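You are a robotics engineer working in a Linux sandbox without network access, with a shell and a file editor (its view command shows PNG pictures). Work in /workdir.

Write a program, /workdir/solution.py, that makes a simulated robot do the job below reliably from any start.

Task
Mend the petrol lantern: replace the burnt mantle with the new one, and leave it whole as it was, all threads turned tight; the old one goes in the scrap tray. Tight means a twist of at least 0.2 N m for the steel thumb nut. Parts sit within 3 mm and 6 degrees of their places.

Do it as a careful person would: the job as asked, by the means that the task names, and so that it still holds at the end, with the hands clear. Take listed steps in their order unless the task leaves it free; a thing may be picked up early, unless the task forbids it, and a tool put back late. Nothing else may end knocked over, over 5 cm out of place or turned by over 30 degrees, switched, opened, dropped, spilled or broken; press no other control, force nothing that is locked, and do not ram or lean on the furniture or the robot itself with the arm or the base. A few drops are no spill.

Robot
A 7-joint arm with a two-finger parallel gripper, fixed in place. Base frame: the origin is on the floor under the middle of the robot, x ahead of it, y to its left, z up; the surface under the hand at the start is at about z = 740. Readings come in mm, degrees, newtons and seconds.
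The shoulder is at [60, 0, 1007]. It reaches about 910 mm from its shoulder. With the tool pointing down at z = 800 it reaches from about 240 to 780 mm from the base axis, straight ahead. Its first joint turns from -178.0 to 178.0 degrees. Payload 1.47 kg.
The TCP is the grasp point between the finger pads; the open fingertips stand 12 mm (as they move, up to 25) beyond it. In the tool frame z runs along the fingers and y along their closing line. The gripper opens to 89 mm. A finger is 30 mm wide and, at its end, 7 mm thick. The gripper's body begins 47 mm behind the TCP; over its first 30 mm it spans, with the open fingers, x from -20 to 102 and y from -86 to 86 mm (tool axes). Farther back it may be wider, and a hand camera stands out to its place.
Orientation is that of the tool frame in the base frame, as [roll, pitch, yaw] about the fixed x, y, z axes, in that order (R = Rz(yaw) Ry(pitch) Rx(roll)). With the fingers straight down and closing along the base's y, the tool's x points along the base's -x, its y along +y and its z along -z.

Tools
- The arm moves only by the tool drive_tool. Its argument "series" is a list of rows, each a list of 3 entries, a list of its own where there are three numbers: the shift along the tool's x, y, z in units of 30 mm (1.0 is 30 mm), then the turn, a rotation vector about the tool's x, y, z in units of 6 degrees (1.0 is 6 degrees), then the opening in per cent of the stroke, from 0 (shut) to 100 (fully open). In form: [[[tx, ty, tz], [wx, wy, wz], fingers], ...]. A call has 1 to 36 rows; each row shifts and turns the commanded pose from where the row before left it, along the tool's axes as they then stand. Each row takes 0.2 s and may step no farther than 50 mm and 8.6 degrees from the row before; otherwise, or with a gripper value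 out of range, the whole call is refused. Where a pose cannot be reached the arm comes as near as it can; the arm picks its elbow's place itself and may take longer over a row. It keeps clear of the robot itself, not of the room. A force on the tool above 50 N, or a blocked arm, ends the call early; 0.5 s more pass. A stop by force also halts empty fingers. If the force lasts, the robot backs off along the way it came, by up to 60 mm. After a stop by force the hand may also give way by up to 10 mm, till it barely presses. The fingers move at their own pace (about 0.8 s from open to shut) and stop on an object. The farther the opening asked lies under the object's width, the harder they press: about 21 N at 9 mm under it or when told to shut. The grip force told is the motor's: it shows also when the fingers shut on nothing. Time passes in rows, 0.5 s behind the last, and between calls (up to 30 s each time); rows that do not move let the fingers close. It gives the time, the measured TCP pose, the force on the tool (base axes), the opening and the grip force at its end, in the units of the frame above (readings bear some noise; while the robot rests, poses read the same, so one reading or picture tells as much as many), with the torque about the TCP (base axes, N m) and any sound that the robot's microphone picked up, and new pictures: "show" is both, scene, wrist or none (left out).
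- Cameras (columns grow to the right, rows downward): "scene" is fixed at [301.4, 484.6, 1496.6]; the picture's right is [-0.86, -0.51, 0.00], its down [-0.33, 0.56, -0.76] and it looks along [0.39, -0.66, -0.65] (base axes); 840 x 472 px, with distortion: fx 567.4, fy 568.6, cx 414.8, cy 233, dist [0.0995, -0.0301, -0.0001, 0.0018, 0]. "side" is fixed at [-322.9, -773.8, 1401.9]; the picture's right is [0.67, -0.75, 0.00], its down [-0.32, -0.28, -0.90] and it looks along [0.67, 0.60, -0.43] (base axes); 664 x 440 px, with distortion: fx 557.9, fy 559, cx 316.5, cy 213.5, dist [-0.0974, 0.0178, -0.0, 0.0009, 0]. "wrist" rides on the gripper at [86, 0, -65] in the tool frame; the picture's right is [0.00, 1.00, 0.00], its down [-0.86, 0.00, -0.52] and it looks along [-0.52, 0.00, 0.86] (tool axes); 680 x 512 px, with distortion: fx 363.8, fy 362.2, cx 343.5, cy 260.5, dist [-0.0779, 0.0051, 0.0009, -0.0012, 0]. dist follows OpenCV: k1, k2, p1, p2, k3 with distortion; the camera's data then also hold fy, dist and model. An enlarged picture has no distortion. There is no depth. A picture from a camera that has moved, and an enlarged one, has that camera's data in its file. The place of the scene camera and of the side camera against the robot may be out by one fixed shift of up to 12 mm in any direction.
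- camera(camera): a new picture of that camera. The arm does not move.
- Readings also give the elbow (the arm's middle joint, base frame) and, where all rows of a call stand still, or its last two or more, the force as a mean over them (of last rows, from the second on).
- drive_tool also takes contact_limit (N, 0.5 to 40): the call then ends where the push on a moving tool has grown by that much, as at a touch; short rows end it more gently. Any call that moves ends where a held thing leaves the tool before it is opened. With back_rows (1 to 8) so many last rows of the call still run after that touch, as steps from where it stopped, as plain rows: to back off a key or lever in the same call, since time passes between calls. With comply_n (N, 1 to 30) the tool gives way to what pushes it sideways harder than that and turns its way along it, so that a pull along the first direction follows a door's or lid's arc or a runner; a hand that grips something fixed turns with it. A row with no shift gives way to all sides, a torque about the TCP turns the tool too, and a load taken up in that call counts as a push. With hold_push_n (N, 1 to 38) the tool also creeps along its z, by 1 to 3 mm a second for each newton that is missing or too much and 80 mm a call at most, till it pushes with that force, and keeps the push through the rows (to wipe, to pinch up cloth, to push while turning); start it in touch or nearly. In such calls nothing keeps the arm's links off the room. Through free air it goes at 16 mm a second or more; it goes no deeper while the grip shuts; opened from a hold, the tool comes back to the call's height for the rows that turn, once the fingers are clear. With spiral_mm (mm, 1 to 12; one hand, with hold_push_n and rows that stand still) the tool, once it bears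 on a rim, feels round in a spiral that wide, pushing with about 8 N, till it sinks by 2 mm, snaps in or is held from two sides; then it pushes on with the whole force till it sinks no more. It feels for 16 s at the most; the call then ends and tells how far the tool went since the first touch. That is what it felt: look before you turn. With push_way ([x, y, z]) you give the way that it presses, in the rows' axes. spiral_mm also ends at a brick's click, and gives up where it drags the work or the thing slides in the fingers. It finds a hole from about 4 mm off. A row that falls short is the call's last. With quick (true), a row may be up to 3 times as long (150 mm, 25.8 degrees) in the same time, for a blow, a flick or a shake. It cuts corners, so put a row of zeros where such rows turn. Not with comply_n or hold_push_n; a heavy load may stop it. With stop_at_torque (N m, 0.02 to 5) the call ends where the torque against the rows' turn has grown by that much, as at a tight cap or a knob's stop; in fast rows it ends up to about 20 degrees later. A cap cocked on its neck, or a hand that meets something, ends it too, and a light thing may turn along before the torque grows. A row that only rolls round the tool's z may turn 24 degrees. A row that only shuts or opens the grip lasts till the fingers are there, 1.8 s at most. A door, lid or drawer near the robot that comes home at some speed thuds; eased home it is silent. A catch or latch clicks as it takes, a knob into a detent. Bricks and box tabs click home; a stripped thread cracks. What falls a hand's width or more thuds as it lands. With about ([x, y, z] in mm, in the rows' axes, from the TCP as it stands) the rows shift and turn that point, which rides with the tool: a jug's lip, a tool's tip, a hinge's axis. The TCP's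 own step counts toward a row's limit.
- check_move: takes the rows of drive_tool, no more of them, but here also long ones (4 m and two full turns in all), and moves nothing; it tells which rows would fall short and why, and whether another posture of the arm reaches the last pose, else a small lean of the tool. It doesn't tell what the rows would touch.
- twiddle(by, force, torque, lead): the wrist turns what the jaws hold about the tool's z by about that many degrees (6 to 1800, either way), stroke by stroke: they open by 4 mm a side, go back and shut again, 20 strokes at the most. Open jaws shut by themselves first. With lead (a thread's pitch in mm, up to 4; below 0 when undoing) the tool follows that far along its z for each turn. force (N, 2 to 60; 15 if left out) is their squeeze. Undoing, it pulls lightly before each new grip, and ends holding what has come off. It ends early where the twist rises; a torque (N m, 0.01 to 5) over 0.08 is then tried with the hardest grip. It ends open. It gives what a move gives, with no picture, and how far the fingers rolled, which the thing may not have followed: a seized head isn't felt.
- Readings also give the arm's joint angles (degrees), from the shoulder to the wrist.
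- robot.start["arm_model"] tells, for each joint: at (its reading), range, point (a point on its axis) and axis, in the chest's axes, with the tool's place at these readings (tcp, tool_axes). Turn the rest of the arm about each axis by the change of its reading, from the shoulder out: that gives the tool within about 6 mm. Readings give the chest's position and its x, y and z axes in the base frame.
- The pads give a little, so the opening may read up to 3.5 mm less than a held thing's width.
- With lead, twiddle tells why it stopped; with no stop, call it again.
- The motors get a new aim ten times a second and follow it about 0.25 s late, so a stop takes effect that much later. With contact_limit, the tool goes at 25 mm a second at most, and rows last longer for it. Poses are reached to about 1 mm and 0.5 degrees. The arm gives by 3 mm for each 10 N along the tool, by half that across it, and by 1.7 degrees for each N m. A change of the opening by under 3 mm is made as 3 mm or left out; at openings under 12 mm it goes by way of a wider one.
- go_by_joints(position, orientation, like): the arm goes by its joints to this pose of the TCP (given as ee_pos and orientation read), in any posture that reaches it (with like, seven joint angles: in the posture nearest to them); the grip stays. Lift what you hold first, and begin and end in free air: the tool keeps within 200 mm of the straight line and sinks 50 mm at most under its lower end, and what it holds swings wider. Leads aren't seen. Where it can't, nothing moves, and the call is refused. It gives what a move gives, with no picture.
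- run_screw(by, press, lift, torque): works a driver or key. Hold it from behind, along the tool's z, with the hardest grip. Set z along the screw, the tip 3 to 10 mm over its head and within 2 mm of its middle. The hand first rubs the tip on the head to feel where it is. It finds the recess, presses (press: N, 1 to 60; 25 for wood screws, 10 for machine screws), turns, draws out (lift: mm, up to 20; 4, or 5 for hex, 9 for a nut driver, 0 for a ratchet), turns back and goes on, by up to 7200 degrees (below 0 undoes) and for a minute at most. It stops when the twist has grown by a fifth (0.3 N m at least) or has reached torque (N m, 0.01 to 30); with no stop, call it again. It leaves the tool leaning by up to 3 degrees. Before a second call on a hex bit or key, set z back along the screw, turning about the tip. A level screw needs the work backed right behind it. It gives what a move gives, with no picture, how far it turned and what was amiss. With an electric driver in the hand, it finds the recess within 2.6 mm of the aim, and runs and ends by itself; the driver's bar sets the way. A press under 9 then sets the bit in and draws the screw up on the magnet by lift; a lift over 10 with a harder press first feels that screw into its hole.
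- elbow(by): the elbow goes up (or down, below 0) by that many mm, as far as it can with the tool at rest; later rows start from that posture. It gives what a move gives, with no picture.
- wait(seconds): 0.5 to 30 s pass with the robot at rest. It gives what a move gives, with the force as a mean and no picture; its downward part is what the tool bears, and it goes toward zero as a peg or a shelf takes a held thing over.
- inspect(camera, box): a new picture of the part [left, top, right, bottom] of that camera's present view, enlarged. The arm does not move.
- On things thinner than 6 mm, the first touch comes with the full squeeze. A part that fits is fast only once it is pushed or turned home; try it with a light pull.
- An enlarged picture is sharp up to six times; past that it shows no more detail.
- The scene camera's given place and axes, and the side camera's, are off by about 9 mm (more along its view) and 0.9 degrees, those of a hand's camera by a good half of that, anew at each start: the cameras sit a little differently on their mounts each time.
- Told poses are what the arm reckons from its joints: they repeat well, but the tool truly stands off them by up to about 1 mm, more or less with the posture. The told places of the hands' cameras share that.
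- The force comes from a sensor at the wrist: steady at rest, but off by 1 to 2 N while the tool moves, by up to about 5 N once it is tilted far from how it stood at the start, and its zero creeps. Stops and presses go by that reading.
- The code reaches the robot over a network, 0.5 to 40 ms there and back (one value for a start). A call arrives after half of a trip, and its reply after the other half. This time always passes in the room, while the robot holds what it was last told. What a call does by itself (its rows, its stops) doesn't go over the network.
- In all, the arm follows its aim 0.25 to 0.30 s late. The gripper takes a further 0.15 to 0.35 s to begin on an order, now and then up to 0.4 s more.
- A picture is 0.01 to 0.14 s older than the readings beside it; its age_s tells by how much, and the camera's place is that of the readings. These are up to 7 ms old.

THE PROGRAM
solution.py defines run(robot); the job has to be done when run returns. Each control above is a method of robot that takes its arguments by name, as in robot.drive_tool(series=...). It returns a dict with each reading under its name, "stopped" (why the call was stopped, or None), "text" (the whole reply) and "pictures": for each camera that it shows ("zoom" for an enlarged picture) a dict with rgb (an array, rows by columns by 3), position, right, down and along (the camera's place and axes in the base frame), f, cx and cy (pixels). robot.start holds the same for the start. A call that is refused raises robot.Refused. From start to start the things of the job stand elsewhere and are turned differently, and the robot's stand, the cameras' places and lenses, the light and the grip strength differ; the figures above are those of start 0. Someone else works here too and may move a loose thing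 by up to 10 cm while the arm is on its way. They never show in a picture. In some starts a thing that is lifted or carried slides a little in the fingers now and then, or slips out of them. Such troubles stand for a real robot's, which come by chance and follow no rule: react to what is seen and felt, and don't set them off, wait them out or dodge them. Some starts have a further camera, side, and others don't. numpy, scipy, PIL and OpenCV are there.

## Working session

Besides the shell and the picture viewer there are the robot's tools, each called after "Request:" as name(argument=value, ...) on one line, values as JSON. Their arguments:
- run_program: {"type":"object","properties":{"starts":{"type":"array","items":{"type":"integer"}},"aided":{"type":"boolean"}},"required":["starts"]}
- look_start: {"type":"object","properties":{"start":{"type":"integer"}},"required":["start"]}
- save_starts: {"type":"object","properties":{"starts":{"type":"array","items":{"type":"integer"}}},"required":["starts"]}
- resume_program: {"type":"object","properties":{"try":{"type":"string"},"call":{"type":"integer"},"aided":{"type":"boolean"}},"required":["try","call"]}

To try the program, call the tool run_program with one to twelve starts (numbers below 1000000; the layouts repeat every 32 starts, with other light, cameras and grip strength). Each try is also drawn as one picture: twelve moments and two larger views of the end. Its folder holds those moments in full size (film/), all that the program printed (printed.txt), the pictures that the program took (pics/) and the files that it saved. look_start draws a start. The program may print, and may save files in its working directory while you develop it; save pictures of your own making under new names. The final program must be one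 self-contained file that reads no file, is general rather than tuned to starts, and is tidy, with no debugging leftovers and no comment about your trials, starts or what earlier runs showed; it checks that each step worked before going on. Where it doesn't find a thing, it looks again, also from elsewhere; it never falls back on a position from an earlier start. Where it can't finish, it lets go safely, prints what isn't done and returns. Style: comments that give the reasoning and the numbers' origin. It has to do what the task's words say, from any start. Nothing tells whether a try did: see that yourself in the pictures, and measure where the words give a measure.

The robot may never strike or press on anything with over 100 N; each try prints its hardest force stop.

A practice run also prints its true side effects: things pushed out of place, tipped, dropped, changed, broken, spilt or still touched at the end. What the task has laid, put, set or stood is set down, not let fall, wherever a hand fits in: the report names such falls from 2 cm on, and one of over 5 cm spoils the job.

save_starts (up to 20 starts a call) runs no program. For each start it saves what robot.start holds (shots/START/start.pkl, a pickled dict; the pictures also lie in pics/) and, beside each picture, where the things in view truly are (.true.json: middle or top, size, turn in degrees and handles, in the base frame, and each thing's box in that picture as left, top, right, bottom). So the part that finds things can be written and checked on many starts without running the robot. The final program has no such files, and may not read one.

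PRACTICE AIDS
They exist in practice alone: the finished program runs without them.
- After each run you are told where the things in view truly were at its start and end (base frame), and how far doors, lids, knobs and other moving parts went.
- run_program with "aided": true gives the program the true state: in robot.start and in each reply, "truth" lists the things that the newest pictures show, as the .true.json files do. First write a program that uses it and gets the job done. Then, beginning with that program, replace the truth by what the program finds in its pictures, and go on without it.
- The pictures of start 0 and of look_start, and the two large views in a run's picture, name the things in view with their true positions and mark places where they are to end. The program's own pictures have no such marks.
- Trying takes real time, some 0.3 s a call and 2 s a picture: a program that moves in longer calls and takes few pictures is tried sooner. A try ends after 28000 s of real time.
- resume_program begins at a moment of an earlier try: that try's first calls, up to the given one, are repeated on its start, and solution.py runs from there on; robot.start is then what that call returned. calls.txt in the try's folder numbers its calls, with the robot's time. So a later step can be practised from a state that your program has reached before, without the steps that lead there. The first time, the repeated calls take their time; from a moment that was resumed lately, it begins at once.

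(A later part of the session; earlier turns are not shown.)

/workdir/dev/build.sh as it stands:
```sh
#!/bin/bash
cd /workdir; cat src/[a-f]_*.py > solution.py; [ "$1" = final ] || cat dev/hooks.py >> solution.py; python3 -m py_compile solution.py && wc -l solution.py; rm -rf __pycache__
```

```bash
cd /workdir && dev/build.sh && cat layouts.txt | head -40
```

```text
1415 solution.py
0 [316.5, -304.5, 1202.3] [-180.0, 0.0, -180.0] [-0.2, -0.0, 1006.8] ['scene', 'wrist', 'side'] [-23.4, -10.7, -22.2, 88.2, -4.1, 101.7, 133.9]
      ('red petrol lantern', (616.0, -164.0, 843.0)) ([144.0, 144.0, 206.0], -99.0)
      ('new mantle', (424.0, -348.0, 763.0)) ([26.0, 26.0, 46.0], -147.0)
      ('glass globe', (616.0, -164.0, 886.0)) ([58.0, 58.0, 82.0], -99.0)
      ('lantern hood', (616.0, -164.0, 953.0)) ([132.0, 82.0, 48.0], -99.0)
      ('steel thumb nut', (624.0, -111.0, 941.0)) ([25.0, 25.0, 18.0], -99.0)
      ('steel thumb nut', (608.0, -216.0, 941.0)) ([25.0, 25.0, 18.0], -99.0)
      ('burnt mantle', (616.0, -164.0, 882.0)) ([26.0, 26.0, 46.0], -99.0)
      ('lamp scrap', (560.0, 40.0, 744.0)) ([124.0, 104.0], -90.0)
1 [11.6, -391.3, 1213.7] [-180.0, 0.0, 180.0] [-0.1, 0.0, 1007.1] ['scene', 'wrist', 'side'] [-96.5, -9.4, -0.4, 85.8, -0.1, 103.6, 83.1]
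      ('red petrol lantern', (330.0, -530.0, 843.0)) ([144.0, 144.0, 206.0], 174.0)
      ('new mantle', (393.0, -720.0, 763.0)) ([26.0, 26.0, 46.0], -128.0)
      ('glass globe', (330.0, -530.0, 886.0)) ([58.0, 58.0, 82.0], 174.0)
      ('lantern hood', (330.0, -530.0, 953.0)) ([132.0, 82.0, 48.0], 174.0)
      ('steel thumb nut', (382.0, -536.0, 941.0)) ([25.0, 25.0, 18.0], 174.0)
      ('steel thumb nut', (277.0, -525.0, 941.0)) ([25.0, 25.0, 18.0], 174.0)
      ('burnt mantle', (330.0, -530.0, 882.0)) ([26.0, 26.0, 46.0], 174.0)
      ('lamp scrap', (566.0, -438.0, 744.0)) ([124.0, 104.0], -135.0)
2 [193.6, -349.2, 1120.5] [-179.9, -0.1, -179.9] [0.1, -0.1, 1007.1] ['scene', 'wrist', 'side'] [-68.8, -19.3, -0.1, 111.2, -0.2, 88.1, 110.9]
      ('red petrol lantern', (430.0, -493.0, 843.0)) ([144.0, 144.0, 206.0], -95.0)
      ('new mantle', (278.0, -705.0, 763.0)) ([26.0, 26.0, 46.0], -78.0)
      ('glass globe', (430.0, -493.0, 886.0)) ([58.0, 58.0, 82.0], -95.0)
      ('lantern hood', (430.0, -493.0, 953.0)) ([132.0, 82.0, 48.0], -95.0)
      ('steel thumb nut', (435.0, -441.0, 941.0)) ([25.0, 25.0, 18.0], -95.0)
      ('steel thumb nut', (425.0, -546.0, 941.0)) ([25.0, 25.0, 18.0], -95.0)
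      ('burnt mantle', (430.0, -493.0, 882.0)) ([26.0, 26.0, 46.0], -95.0)
      ('lamp scrap', (636.0, -368.0, 744.0)) ([124.0, 104.0], -135.0)
3 [407.9, -272.4, 1188.2] [-180.0, -0.1, 179.9] [0.1, -0.2, 1006.9] ['scene', 'wrist', 'side'] [-21.7, -2.2, -15.8, 82.6, -0.6, 99.7, 142.5]
      ('red petrol lantern', (505.0, -3.0, 843.0)) ([144.0, 144.0, 206.0], -55.0)
      ('new mantle', (425.0, -176.0, 763.0)) ([26.0, 26.0, 46.0], 68.0)
      ('glass globe', (505.0, -3.0, 886.0)) ([58.0, 58.0, 82.0], -55.0)
      ('lantern hood', (505.0, -3.0, 953.0)) ([132.0, 82.0, 48.0], -55.0)
      ('steel thumb nut', (475.0, 41.0, 941.0)) ([25.0, 25.0, 18.0], -55.0)
      ('steel thumb nut', (536.0, -46.0, 941.0)) ([25.0, 25.0, 18.0], -55.0)
      ('burnt mantle', (505.0, -3.0, 882.0)) ([26.0, 26.0, 46.0], -55.0)
      ('lamp scrap', (560.0, 240.0, 744.0)) ([124.0, 104.0], -90.0)
4 [380.0, -41.2, 1207.8] [179.9, 0.0, 180.0] [0.1, -0.1, 1007.1] ['scene', 'wrist', 'side'] [-93.9, -46.1, 41.5, 96.2, 32.6, 117.5, 134.1]
      ('red petrol lantern', (384.0, -525.0, 843.0)) ([144.0, 144.0, 206.0], -128.0)
      ('new mantle', (274.0, -578.0, 763.0)) ([26.0, 26.0, 46.0], -43.0)
      ('glass globe', (384.0, -525.0, 886.0)) ([58.0, 58.0, 82.0], -128.0)
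```

Request:
run_program(starts=[0,3,5], aided=true)

```text
start 0: the program ran to its end; ended at 310 s after 192 calls; force stops 0; side effects: lamp hood is still touched; picture: runs/016_start0/film.png
truly, at the start (base frame, mm): red petrol lantern middle [616.0, -164.0, 843.0], turned -99.0 degrees; new mantle middle [424.0, -348.0, 763.0], turned -147.0 degrees; glass globe middle [616.0, -164.0, 886.0], turned -99.0 degrees; lantern hood middle [616.0, -164.0, 953.0], turned -99.0 degrees; steel thumb nut middle [624.0, -111.0, 941.0], turned -99.0 degrees; steel thumb nut middle [608.0, -216.0, 941.0], turned -99.0 degrees; burnt mantle middle [616.0, -164.0, 882.0], turned -99.0 degrees; lamp scrap top [560.0, 40.0, 744.0], turned -90.0 degrees
truly, at the end (base frame, mm): red petrol lantern middle [616.0, -163.0, 843.0], turned -99.0 degrees; new mantle middle [424.0, -348.0, 763.0], turned -147.0 degrees; glass globe middle [616.0, -164.0, 886.0], turned -99.0 degrees; lantern hood middle [616.0, -164.0, 1000.0], turned -98.0 degrees; steel thumb nut middle [482.0, -93.0, 749.0], turned -38.0 degrees; steel thumb nut middle [474.0, -263.0, 749.0], turned 18.0 degrees; burnt mantle middle [616.0, -163.0, 882.0], turned -99.0 degrees; lamp scrap top [560.0, 40.0, 744.0], turned -90.0 degrees; scrap tray middle [560.0, 40.0, 754.0], turned -90.0 degrees; mantle block middle [520.0, -360.0, 756.0], turned -90.0 degrees; lantern leaflet middle [892.0, -39.0, 873.0], turned -105.0 degrees
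The hand could not be cleared: there is no free spot for the hood
Stopped: there is no free spot for the hood. Not done: take the hood off; take the globe off; put the burnt mantle in the tray; put the new mantle on; put the globe on; put the hood on; screw the first nut on; screw the second nut on; check the lantern.

start 3: the program ran to its end; ended at 1256 s after 931 calls; force stops 0; side effects: none; picture: runs/016_start3/film.png
truly, at the start (base frame, mm): red petrol lantern middle [505.0, -3.0, 843.0], turned -55.0 degrees; new mantle middle [425.0, -176.0, 763.0], turned 68.0 degrees; glass globe middle [505.0, -3.0, 886.0], turned -55.0 degrees; lantern hood middle [505.0, -3.0, 953.0], turned -55.0 degrees; steel thumb nut middle [475.0, 41.0, 941.0], turned -55.0 degrees; steel thumb nut middle [536.0, -46.0, 941.0], turned -55.0 degrees; burnt mantle middle [505.0, -3.0, 882.0], turned -55.0 degrees; lamp scrap top [560.0, 240.0, 744.0], turned -90.0 degrees
truly, at the end (base frame, mm): red petrol lantern middle [505.0, -3.0, 843.0], turned -55.0 degrees; new mantle middle [403.0, -127.0, 763.0], turned -93.0 degrees; glass globe middle [415.0, 186.0, 781.0], turned -55.0 degrees; lantern hood middle [480.0, -308.0, 764.0], turned -55.0 degrees; steel thumb nut middle [389.0, 92.0, 749.0], turned 146.0 degrees; steel thumb nut middle [617.0, -162.0, 749.0], turned -111.0 degrees; burnt mantle middle [562.0, 233.0, 767.0], turned 95.0 degrees; lamp scrap top [560.0, 240.0, 744.0], turned -90.0 degrees; mantle block middle [520.0, -160.0, 756.0], turned -90.0 degrees
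Stopped: the new mantle does not go into its place. Not done: put the new mantle on; put the globe on; put the hood on; screw the first nut on; screw the second nut on; check the lantern.

start 5: the program ran to its end; ended at 312 s after 196 calls; force stops 0; side effects: lamp hood is still touched; picture: runs/016_start5/film.png
truly, at the start (base frame, mm): red petrol lantern middle [666.0, -173.0, 843.0], turned -93.0 degrees; new mantle middle [510.0, -287.0, 763.0], turned 160.0 degrees; glass globe middle [666.0, -173.0, 886.0], turned -93.0 degrees; lantern hood middle [666.0, -173.0, 953.0], turned -93.0 degrees; steel thumb nut middle [668.0, -121.0, 941.0], turned -93.0 degrees; steel thumb nut middle [663.0, -226.0, 941.0], turned -93.0 degrees; burnt mantle middle [666.0, -173.0, 882.0], turned -93.0 degrees; lamp scrap top [572.0, 53.0, 744.0], turned 110.0 degrees; mantle block middle [520.0, -210.0, 756.0], turned -90.0 degrees
truly, at the end (base frame, mm): red petrol lantern middle [665.0, -173.0, 843.0], turned -92.0 degrees; new mantle middle [510.0, -287.0, 763.0], turned 160.0 degrees; glass globe middle [665.0, -173.0, 886.0], turned -92.0 degrees; lantern hood middle [665.0, -174.0, 1000.0], turned -92.0 degrees; steel thumb nut middle [452.0, -82.0, 749.0], turned 16.0 degrees; steel thumb nut middle [539.0, -102.0, 749.0], turned 46.0 degrees; burnt mantle middle [665.0, -173.0, 882.0], turned -92.0 degrees; lamp scrap top [572.0, 53.0, 744.0], turned 110.0 degrees; mantle block middle [520.0, -210.0, 756.0], turned -90.0 degrees; scrap tray middle [572.0, 53.0, 754.0], turned 110.0 degrees; lantern leaflet middle [901.0, 101.0, 873.0], turned -86.0 degrees
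The hand could not be cleared: there is no free spot for the hood
Stopped: there is no free spot for the hood. Not done: take the hood off; take the globe off; put the burnt mantle in the tray; put the new mantle on; put the globe on; put the hood on; screw the first nut on; screw the second nut on; check the lantern.
```

```bash
cd /workdir && ls runs/016_start3 | head -20 && ls runs/016_start3/pics | wc -l && grep -v TRUTH runs/016_start3/trace.txt | grep -E "FIT|CHOOSE|PICTURE" | cut -c1-170 | head -150
```

```text
calls.txt
film
film.png
log.pkl
pics
printed.txt
solution.py
trace.txt
270
   4.2 PICTURE 1 overview<survey
   5.9 PICTURE 2 overview<survey
   7.5 PICTURE 3 overview<survey
   9.4 PICTURE 4 look_down_on<find_lantern<survey
   9.4 FIT 4 LANTERN 0.76 [505.16  -7.2  737.56] yaw 124.5 lean 0.0 match<find_lantern<survey
  18.1 PICTURE 5 calibrate<survey
  21.9 PICTURE 6 calibrate<survey
  24.3 PICTURE 7 calibrate<survey
  27.4 PICTURE 8 calibrate<survey
  27.4 FIT 5 LANTERN 0.75 [501.59  -1.15 738.4 ] yaw 124.7 lean 0.0 match<calibrate<survey
  27.4 FIT 5 NUT 0.67 [531.91 -44.67 929.86] yaw 0.0 lean 0.0 match<sight_nut<calibrate
  27.4 FIT 5 NUT 0.78 [471.2   41.59 931.92] yaw 0.0 lean 0.0 match<sight_nut<calibrate
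  27.4 FIT 6 LANTERN 0.70 [505.36  -7.3  738.02] yaw 124.8 lean 0.0 match<calibrate<survey
  27.4 FIT 6 NUT 0.67 [535.55 -51.04 929.2 ] yaw 0.0 lean 0.0 match<sight_nut<calibrate
  27.4 FIT 6 NUT 0.73 [474.82  36.43 929.23] yaw 0.0 lean 0.0 match<sight_nut<calibrate
  27.4 FIT 7 LANTERN 0.71 [509.07  -4.58 738.09] yaw 124.8 lean 0.0 match<calibrate<survey
  27.4 FIT 7 NUT 0.76 [539.55 -46.97 932.62] yaw 0.0 lean 0.0 match<sight_nut<calibrate
  27.4 FIT 7 NUT 0.70 [478.59  38.98 929.18] yaw 0.0 lean 0.0 match<sight_nut<calibrate
  27.4 FIT 8 LANTERN 0.73 [507.43   0.7  737.8 ] yaw 124.8 lean 0.0 match<calibrate<survey
  27.4 FIT 8 NUT 0.74 [537.62 -42.83 929.86] yaw 0.0 lean 0.0 match<sight_nut<calibrate
  27.4 FIT 8 NUT 0.55 [477.06  44.21 929.82] yaw 0.0 lean 0.0 match<sight_nut<calibrate
  27.4 FIT 5 LANTERN 0.78 [505.44  -2.81 739.9 ] yaw 124.8 lean 0.0 match<calibrate<survey
  27.4 FIT 5 NUT 0.67 [535.76 -46.34 931.56] yaw 0.0 lean 0.0 match<sight_nut<calibrate
  27.4 FIT 5 NUT 0.80 [475.1   40.03 933.06] yaw 0.0 lean 0.0 match<sight_nut<calibrate
  27.4 FIT 6 LANTERN 0.73 [504.94  -2.98 739.6 ] yaw 124.7 lean 0.0 match<calibrate<survey
  27.4 FIT 6 NUT 0.65 [535.15 -46.73 930.73] yaw 0.0 lean 0.0 match<sight_nut<calibrate
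  27.4 FIT 6 NUT 0.74 [474.47  40.79 930.9 ] yaw 0.0 lean 0.0 match<sight_nut<calibrate
  27.4 FIT 7 LANTERN 0.76 [505.31  -2.85 739.92] yaw 124.8 lean 0.0 match<calibrate<survey
  27.4 FIT 7 NUT 0.76 [535.67 -45.38 933.86] yaw 0.0 lean 0.0 match<sight_nut<calibrate
  27.4 FIT 7 NUT 0.71 [474.8   40.63 931.01] yaw 0.0 lean 0.0 match<sight_nut<calibrate
  27.4 FIT 8 LANTERN 0.73 [505.22  -3.01 739.48] yaw 124.7 lean 0.0 match<calibrate<survey
  27.4 FIT 8 NUT 0.76 [535.42 -46.55 931.41] yaw 0.0 lean 0.0 match<sight_nut<calibrate
  27.4 FIT 8 NUT 0.62 [474.78  40.3  932.97] yaw 0.0 lean 0.0 match<sight_nut<calibrate
  38.8 PICTURE 9 look_down_on<seek<find_mantle
  38.8 FIT 9 MANTLE 0.90 [ 424.82 -175.85  740.03] yaw 0.0 lean 0.0 match<find_on_table<seek
  38.8 FIT 9 MANTLE 0.39 [ 398.38 -169.43  753.01] yaw -11.4 lean 90.0 match<find_on_table<seek
  43.4 PICTURE 10 reach_into_lantern<unscrew<take_off
  43.4 FIT 10 LANTERN 0.72 [505.27  -2.24 739.88] yaw 124.7 lean 0.0 match<sight_lantern<reach_into_lantern
  54.3 PICTURE 11 sight_nut_in_jaws<unscrew<take_off
  54.3 FIT 11 NUT 0.89 [535.43 -46.04 932.12] yaw 0.0 lean 0.0 match<sight_nut<sight_nut_in_jaws
  57.4 PICTURE 12 sight_nut_in_jaws<unscrew<take_off
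  57.4 FIT 12 NUT 0.93 [536.16 -46.28 932.1 ] yaw 0.0 lean 0.0 match<sight_nut<sight_nut_in_jaws
 157.2 CHOOSE nut 1.7 of it dislike 1.7 [ 617.04 -162.1   775.76] rel -139 tilt 0 park<take_off
 186.2 PICTURE 13 reach_into_lantern<unscrew<take_off
 186.2 FIT 13 LANTERN 0.74 [505.01  -2.73 739.58] yaw 125.1 lean 0.0 match<sight_lantern<reach_into_lantern
 197.3 PICTURE 14 sight_nut_in_jaws<unscrew<take_off
 197.3 FIT 14 NUT 0.91 [474.85  40.59 931.99] yaw 0.0 lean 0.0 match<sight_nut<sight_nut_in_jaws
 200.4 PICTURE 15 sight_nut_in_jaws<unscrew<take_off
 200.4 FIT 15 NUT 0.90 [474.95  40.57 932.13] yaw 0.0 lean 0.0 match<sight_nut<sight_nut_in_jaws
 296.1 CHOOSE nut 1.0 of it dislike 1.0 [387.17  91.88 775.4 ] rel 140 tilt 0 park<take_off
 317.2 PICTURE 16 reach_into_lantern<lift_off<take_off
 317.2 FIT 16 LANTERN 0.83 [505.18  -2.92 739.61] yaw 125.3 lean 0.0 match<sight_lantern<reach_into_lantern
 329.9 CHOOSE hood 3.1 of it dislike 3.1 [ 478.79 -308.18  791.9 ] rel 71 tilt 0 park<take_off
 351.0 PICTURE 17 reach_into_lantern<lift_off<take_off
 351.0 FIT 17 LANTERN 0.61 [505.72  -2.79 739.91] yaw 125.4 lean 0.0 match<sight_lantern<reach_into_lantern
 364.2 CHOOSE globe 2.1 of it dislike 2.1 [414.33 185.96 816.5 ] rel -47 tilt 0 park<take_off
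 384.5 PICTURE 18 reach_into_lantern<lift_off<scrap_burnt_mantle
 384.5 FIT 18 LANTERN 0.62 [505.87  -2.73 739.72] yaw 125.5 lean 0.0 match<sight_lantern<reach_into_lantern
 394.8 CHOOSE burnt mantle 4.9 of it dislike 0.0 [560.57 233.61 787.8 ] rel 105 tilt 0 scrap_burnt_mantle
 402.8 PICTURE 19 scrap_burnt_mantle
 411.7 CHOOSE new mantle 0.0 of it dislike 0.0 [ 424.82 -175.85  784.03] rel 2 tilt 0 take_from_table<put_on
 421.3 PICTURE 20 take_from_table<put_on
 421.3 FIT 20 MANTLE 0.65 [ 425.12 -176.11  739.99] yaw 0.0 lean 0.0 match<find_on_table<take_from_table
 421.3 FIT 20 MANTLE 0.38 [ 387.14 -165.97  753.  ] yaw -11.3 lean 90.0 match<find_on_table<take_from_table
 424.9 PICTURE 21 take_from_table<put_on
 424.9 FIT 21 MANTLE 0.69 [ 425.69 -176.14  739.95] yaw 0.0 lean 0.0 match<find_on_table<take_from_table
 424.9 FIT 21 MANTLE 0.30 [ 400.77 -158.58  753.01] yaw -35.8 lean 90.0 match<find_on_table<take_from_table
 430.7 PICTURE 22 measure_grasp<take_from_table<put_on
 430.7 FIT 22 MANTLE 0.66 [ 425.91 -175.68  739.96] yaw 0.0 lean 0.0 match<measure_grasp<take_from_table
 437.7 PICTURE 23 insert<put_on
 437.7 FIT 23 MANTLE 0.38 [505.19  -3.45 901.26] yaw 4.4 lean 0.3 measure_held<insert<put_on
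 437.7 FIT 23 MANTLE 0.64 [508.61  -4.63 909.21] yaw 4.6 lean 6.9 match<measure_held<insert
 437.7 FIT 23 LANTERN 0.51 [505.29  -2.91 739.97] yaw 126.0 lean 0.0 match<sight_lantern<insert
 442.1 PICTURE 24 insert<put_on
 442.1 FIT 24 MANTLE 0.59 [505.55  -2.61 900.7 ] yaw 5.0 lean 0.1 measure_held<insert<put_on
 442.1 FIT 24 MANTLE 0.65 [490.18   2.66 889.22] yaw 7.4 lean 25.5 match<measure_held<insert
 442.1 FIT 24 LANTERN 0.54 [505.72  -2.31 740.06] yaw 125.4 lean 0.0 match<sight_lantern<insert
 445.4 PICTURE 25 insert<put_on
 445.4 FIT 25 MANTLE 0.53 [506.29  -1.72 900.91] yaw 4.4 lean 0.1 measure_held<insert<put_on
 445.4 FIT 25 MANTLE 0.56 [505.77  -1.42 899.44] yaw 4.4 lean 0.9 match<measure_held<insert
 445.4 FIT 25 LANTERN 0.53 [505.8   -2.27 740.05] yaw 125.4 lean 0.0 match<sight_lantern<insert
 448.9 PICTURE 26 insert<put_on
 448.9 FIT 26 MANTLE 0.57 [506.94  -2.2  901.29] yaw 4.4 lean 0.1 measure_held<insert<put_on
 448.9 FIT 26 MANTLE 0.57 [506.63  -1.98 900.17] yaw 4.3 lean 0.7 match<measure_held<insert
 448.9 FIT 26 LANTERN 0.53 [505.5   -2.63 739.95] yaw 125.3 lean 0.0 match<sight_lantern<insert
 453.2 PICTURE 27 insert<put_on
 453.2 FIT 27 MANTLE 0.53 [505.97  -1.08 901.01] yaw 3.9 lean 0.1 measure_held<insert<put_on
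 453.2 FIT 27 MANTLE 0.51 [505.78  -0.93 899.86] yaw 3.9 lean 1.2 match<measure_held<insert
 453.2 FIT 27 LANTERN 0.54 [505.63  -2.33 740.04] yaw 125.3 lean 0.0 match<sight_lantern<insert
 457.6 PICTURE 28 insert<put_on
 457.6 FIT 28 MANTLE 0.55 [504.52  -2.67 900.89] yaw 3.9 lean 0.1 measure_held<insert<put_on
 457.6 FIT 28 MANTLE 0.59 [504.89  -2.74 901.19] yaw 3.9 lean 0.1 match<measure_held<insert
 457.6 FIT 28 LANTERN 0.53 [504.78  -2.8  739.98] yaw 126.1 lean 0.0 match<sight_lantern<insert
 462.0 PICTURE 29 insert<put_on
 462.0 FIT 29 MANTLE 0.55 [505.23  -3.62 901.16] yaw 5.0 lean 0.2 measure_held<insert<put_on
 462.0 FIT 29 MANTLE 0.55 [505.56  -3.64 901.26] yaw 5.0 lean 0.1 match<measure_held<insert
 462.0 FIT 29 LANTERN 0.52 [504.92  -2.79 739.87] yaw 126.0 lean 0.0 match<sight_lantern<insert
 466.5 PICTURE 30 insert<put_on
 466.5 FIT 30 MANTLE 0.59 [507.    -2.38 901.2 ] yaw 5.1 lean 0.3 measure_held<insert<put_on
 466.5 FIT 30 MANTLE 0.60 [506.99  -2.27 900.32] yaw 5.1 lean 1.5 match<measure_held<insert
 466.5 FIT 30 LANTERN 0.50 [504.86  -2.8  739.89] yaw 126.1 lean 0.0 match<sight_lantern<insert
 471.0 PICTURE 31 insert<put_on
 471.0 FIT 31 MANTLE 0.56 [506.48  -1.08 901.26] yaw 5.1 lean 0.4 measure_held<insert<put_on
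 471.0 FIT 31 MANTLE 0.68 [507.91  -1.43 903.82] yaw 5.1 lean 1.7 match<measure_held<insert
 471.0 FIT 31 LANTERN 0.54 [505.04  -2.74 739.96] yaw 126.0 lean 0.0 match<sight_lantern<insert
 475.3 PICTURE 32 insert<put_on
 475.3 FIT 32 MANTLE 0.63 [503.66  -1.28 901.13] yaw 4.6 lean 0.1 measure_held<insert<put_on
 475.3 FIT 32 MANTLE 0.58 [502.86  -1.04 898.83] yaw 4.6 lean 2.8 match<measure_held<insert
 475.3 FIT 32 LANTERN 0.43 [504.85  -2.89 740.07] yaw 125.7 lean 0.0 match<sight_lantern<insert
 480.6 PICTURE 33 insert<put_on
 480.6 FIT 33 MANTLE 0.67 [502.84  -2.87 900.75] yaw 4.6 lean 0.1 measure_held<insert<put_on
 480.6 FIT 33 MANTLE 0.76 [502.47  -2.7  899.54] yaw 4.5 lean 1.6 match<measure_held<insert
 480.6 FIT 33 LANTERN 0.51 [504.67  -2.75 739.93] yaw 126.1 lean 0.0 match<sight_lantern<insert
 484.8 PICTURE 34 insert<put_on
 484.8 FIT 34 MANTLE 0.62 [504.07  -4.21 900.94] yaw 5.0 lean 0.1 measure_held<insert<put_on
 484.8 FIT 34 MANTLE 0.67 [502.54  -3.66 896.38] yaw 5.1 lean 6.9 match<measure_held<insert
 484.8 FIT 34 LANTERN 0.54 [504.89  -2.75 739.9 ] yaw 126.0 lean 0.0 match<sight_lantern<insert
 489.1 CHOOSE new mantle 1.6 of it dislike 1.6 [ 396.78 -125.66  772.37] rel 1 tilt 9 park<put_on
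 500.5 CHOOSE new mantle 0.3 of it dislike 0.3 [ 407.88 -129.03  784.  ] rel -64 tilt 0 take_from_table<put_on
 508.1 PICTURE 35 take_from_table<put_on
 508.1 FIT 35 MANTLE 0.67 [ 404.39 -128.8   739.98] yaw 0.0 lean 0.0 match<find_on_table<take_from_table
 508.1 FIT 35 MANTLE 0.46 [399.69 -89.77 752.99] yaw -82.4 lean 90.0 match<find_on_table<take_from_table
 512.8 PICTURE 36 take_from_table<put_on
 512.8 FIT 36 MANTLE 0.58 [ 404.26 -129.01  740.  ] yaw 0.0 lean 0.0 match<find_on_table<take_from_table
 512.8 FIT 36 MANTLE 0.34 [ 395.55 -101.92  753.01] yaw -71.9 lean 90.0 match<find_on_table<take_from_table
 519.1 PICTURE 37 measure_grasp<take_from_table<put_on
 519.1 FIT 37 MANTLE 0.62 [ 404.69 -129.04  740.01] yaw 0.0 lean 0.0 match<measure_grasp<take_from_table
 527.0 PICTURE 38 insert<put_on
 527.0 FIT 38 MANTLE 0.45 [504.29  -3.28 900.42] yaw 65.0 lean 0.2 measure_held<insert<put_on
 527.0 FIT 38 MANTLE 0.70 [506.86  -4.06 906.83] yaw 65.1 lean 5.9 match<measure_held<insert
 527.0 FIT 38 LANTERN 0.49 [505.85  -2.45 740.09] yaw 125.4 lean 0.0 match<sight_lantern<insert
 538.5 PICTURE 39 insert<put_on
 538.5 FIT 39 MANTLE 0.28 [504.39  -1.59 900.69] yaw 64.6 lean 0.9 measure_held<insert<put_on
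 538.5 FIT 39 MANTLE 0.69 [507.63  -2.64 901.54] yaw 64.6 lean 6.6 match<measure_held<insert
 538.5 FIT 39 LANTERN 0.52 [504.9   -2.87 739.93] yaw 126.1 lean 0.0 match<sight_lantern<insert
 542.9 PICTURE 40 insert<put_on
 542.9 FIT 40 MANTLE 0.72 [504.95  -2.7  901.14] yaw 65.3 lean 0.2 measure_held<insert<put_on
 542.9 FIT 40 MANTLE 0.68 [505.07  -2.76 901.61] yaw 65.3 lean 1.0 match<measure_held<insert
 542.9 FIT 40 LANTERN 0.46 [505.66  -2.56 739.88] yaw 125.4 lean 0.0 match<sight_lantern<insert
 553.0 PICTURE 41 insert<put_on
 553.0 FIT 41 MANTLE 0.35 [505.4   -1.8  900.98] yaw 64.9 lean 0.5 measure_held<insert<put_on
 553.0 FIT 41 MANTLE 0.65 [507.78  -2.71 901.86] yaw 64.9 lean 3.1 match<measure_held<insert
 553.0 FIT 41 LANTERN 0.49 [506.12  -2.49 739.97] yaw 125.8 lean 0.0 match<sight_lantern<insert
 562.6 PICTURE 42 insert<put_on
 562.6 FIT 42 MANTLE 0.35 [505.56   0.67 901.06] yaw 65.0 lean 0.2 measure_held<insert<put_on
 562.6 FIT 42 MANTLE 0.58 [510.65  -1.13 900.92] yaw 65.1 lean 16.7 match<measure_held<insert
 562.6 CHOOSE new mantle 1.6 of it dislike 1.6 [633.62 -84.16 778.56] rel -11 tilt 22 park<put_on
 576.4 CHOOSE new mantle 0.0 of it dislike 0.0 [634.39 -84.31 784.  ] rel -4 tilt 0 take_from_table<put_on
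 582.9 PICTURE 43 take_from_table<put_on
 582.9 FIT 43 MANTLE 0.61 [629.63 -83.07 739.99] yaw 0.0 lean 0.0 match<find_on_table<take_from_table
```

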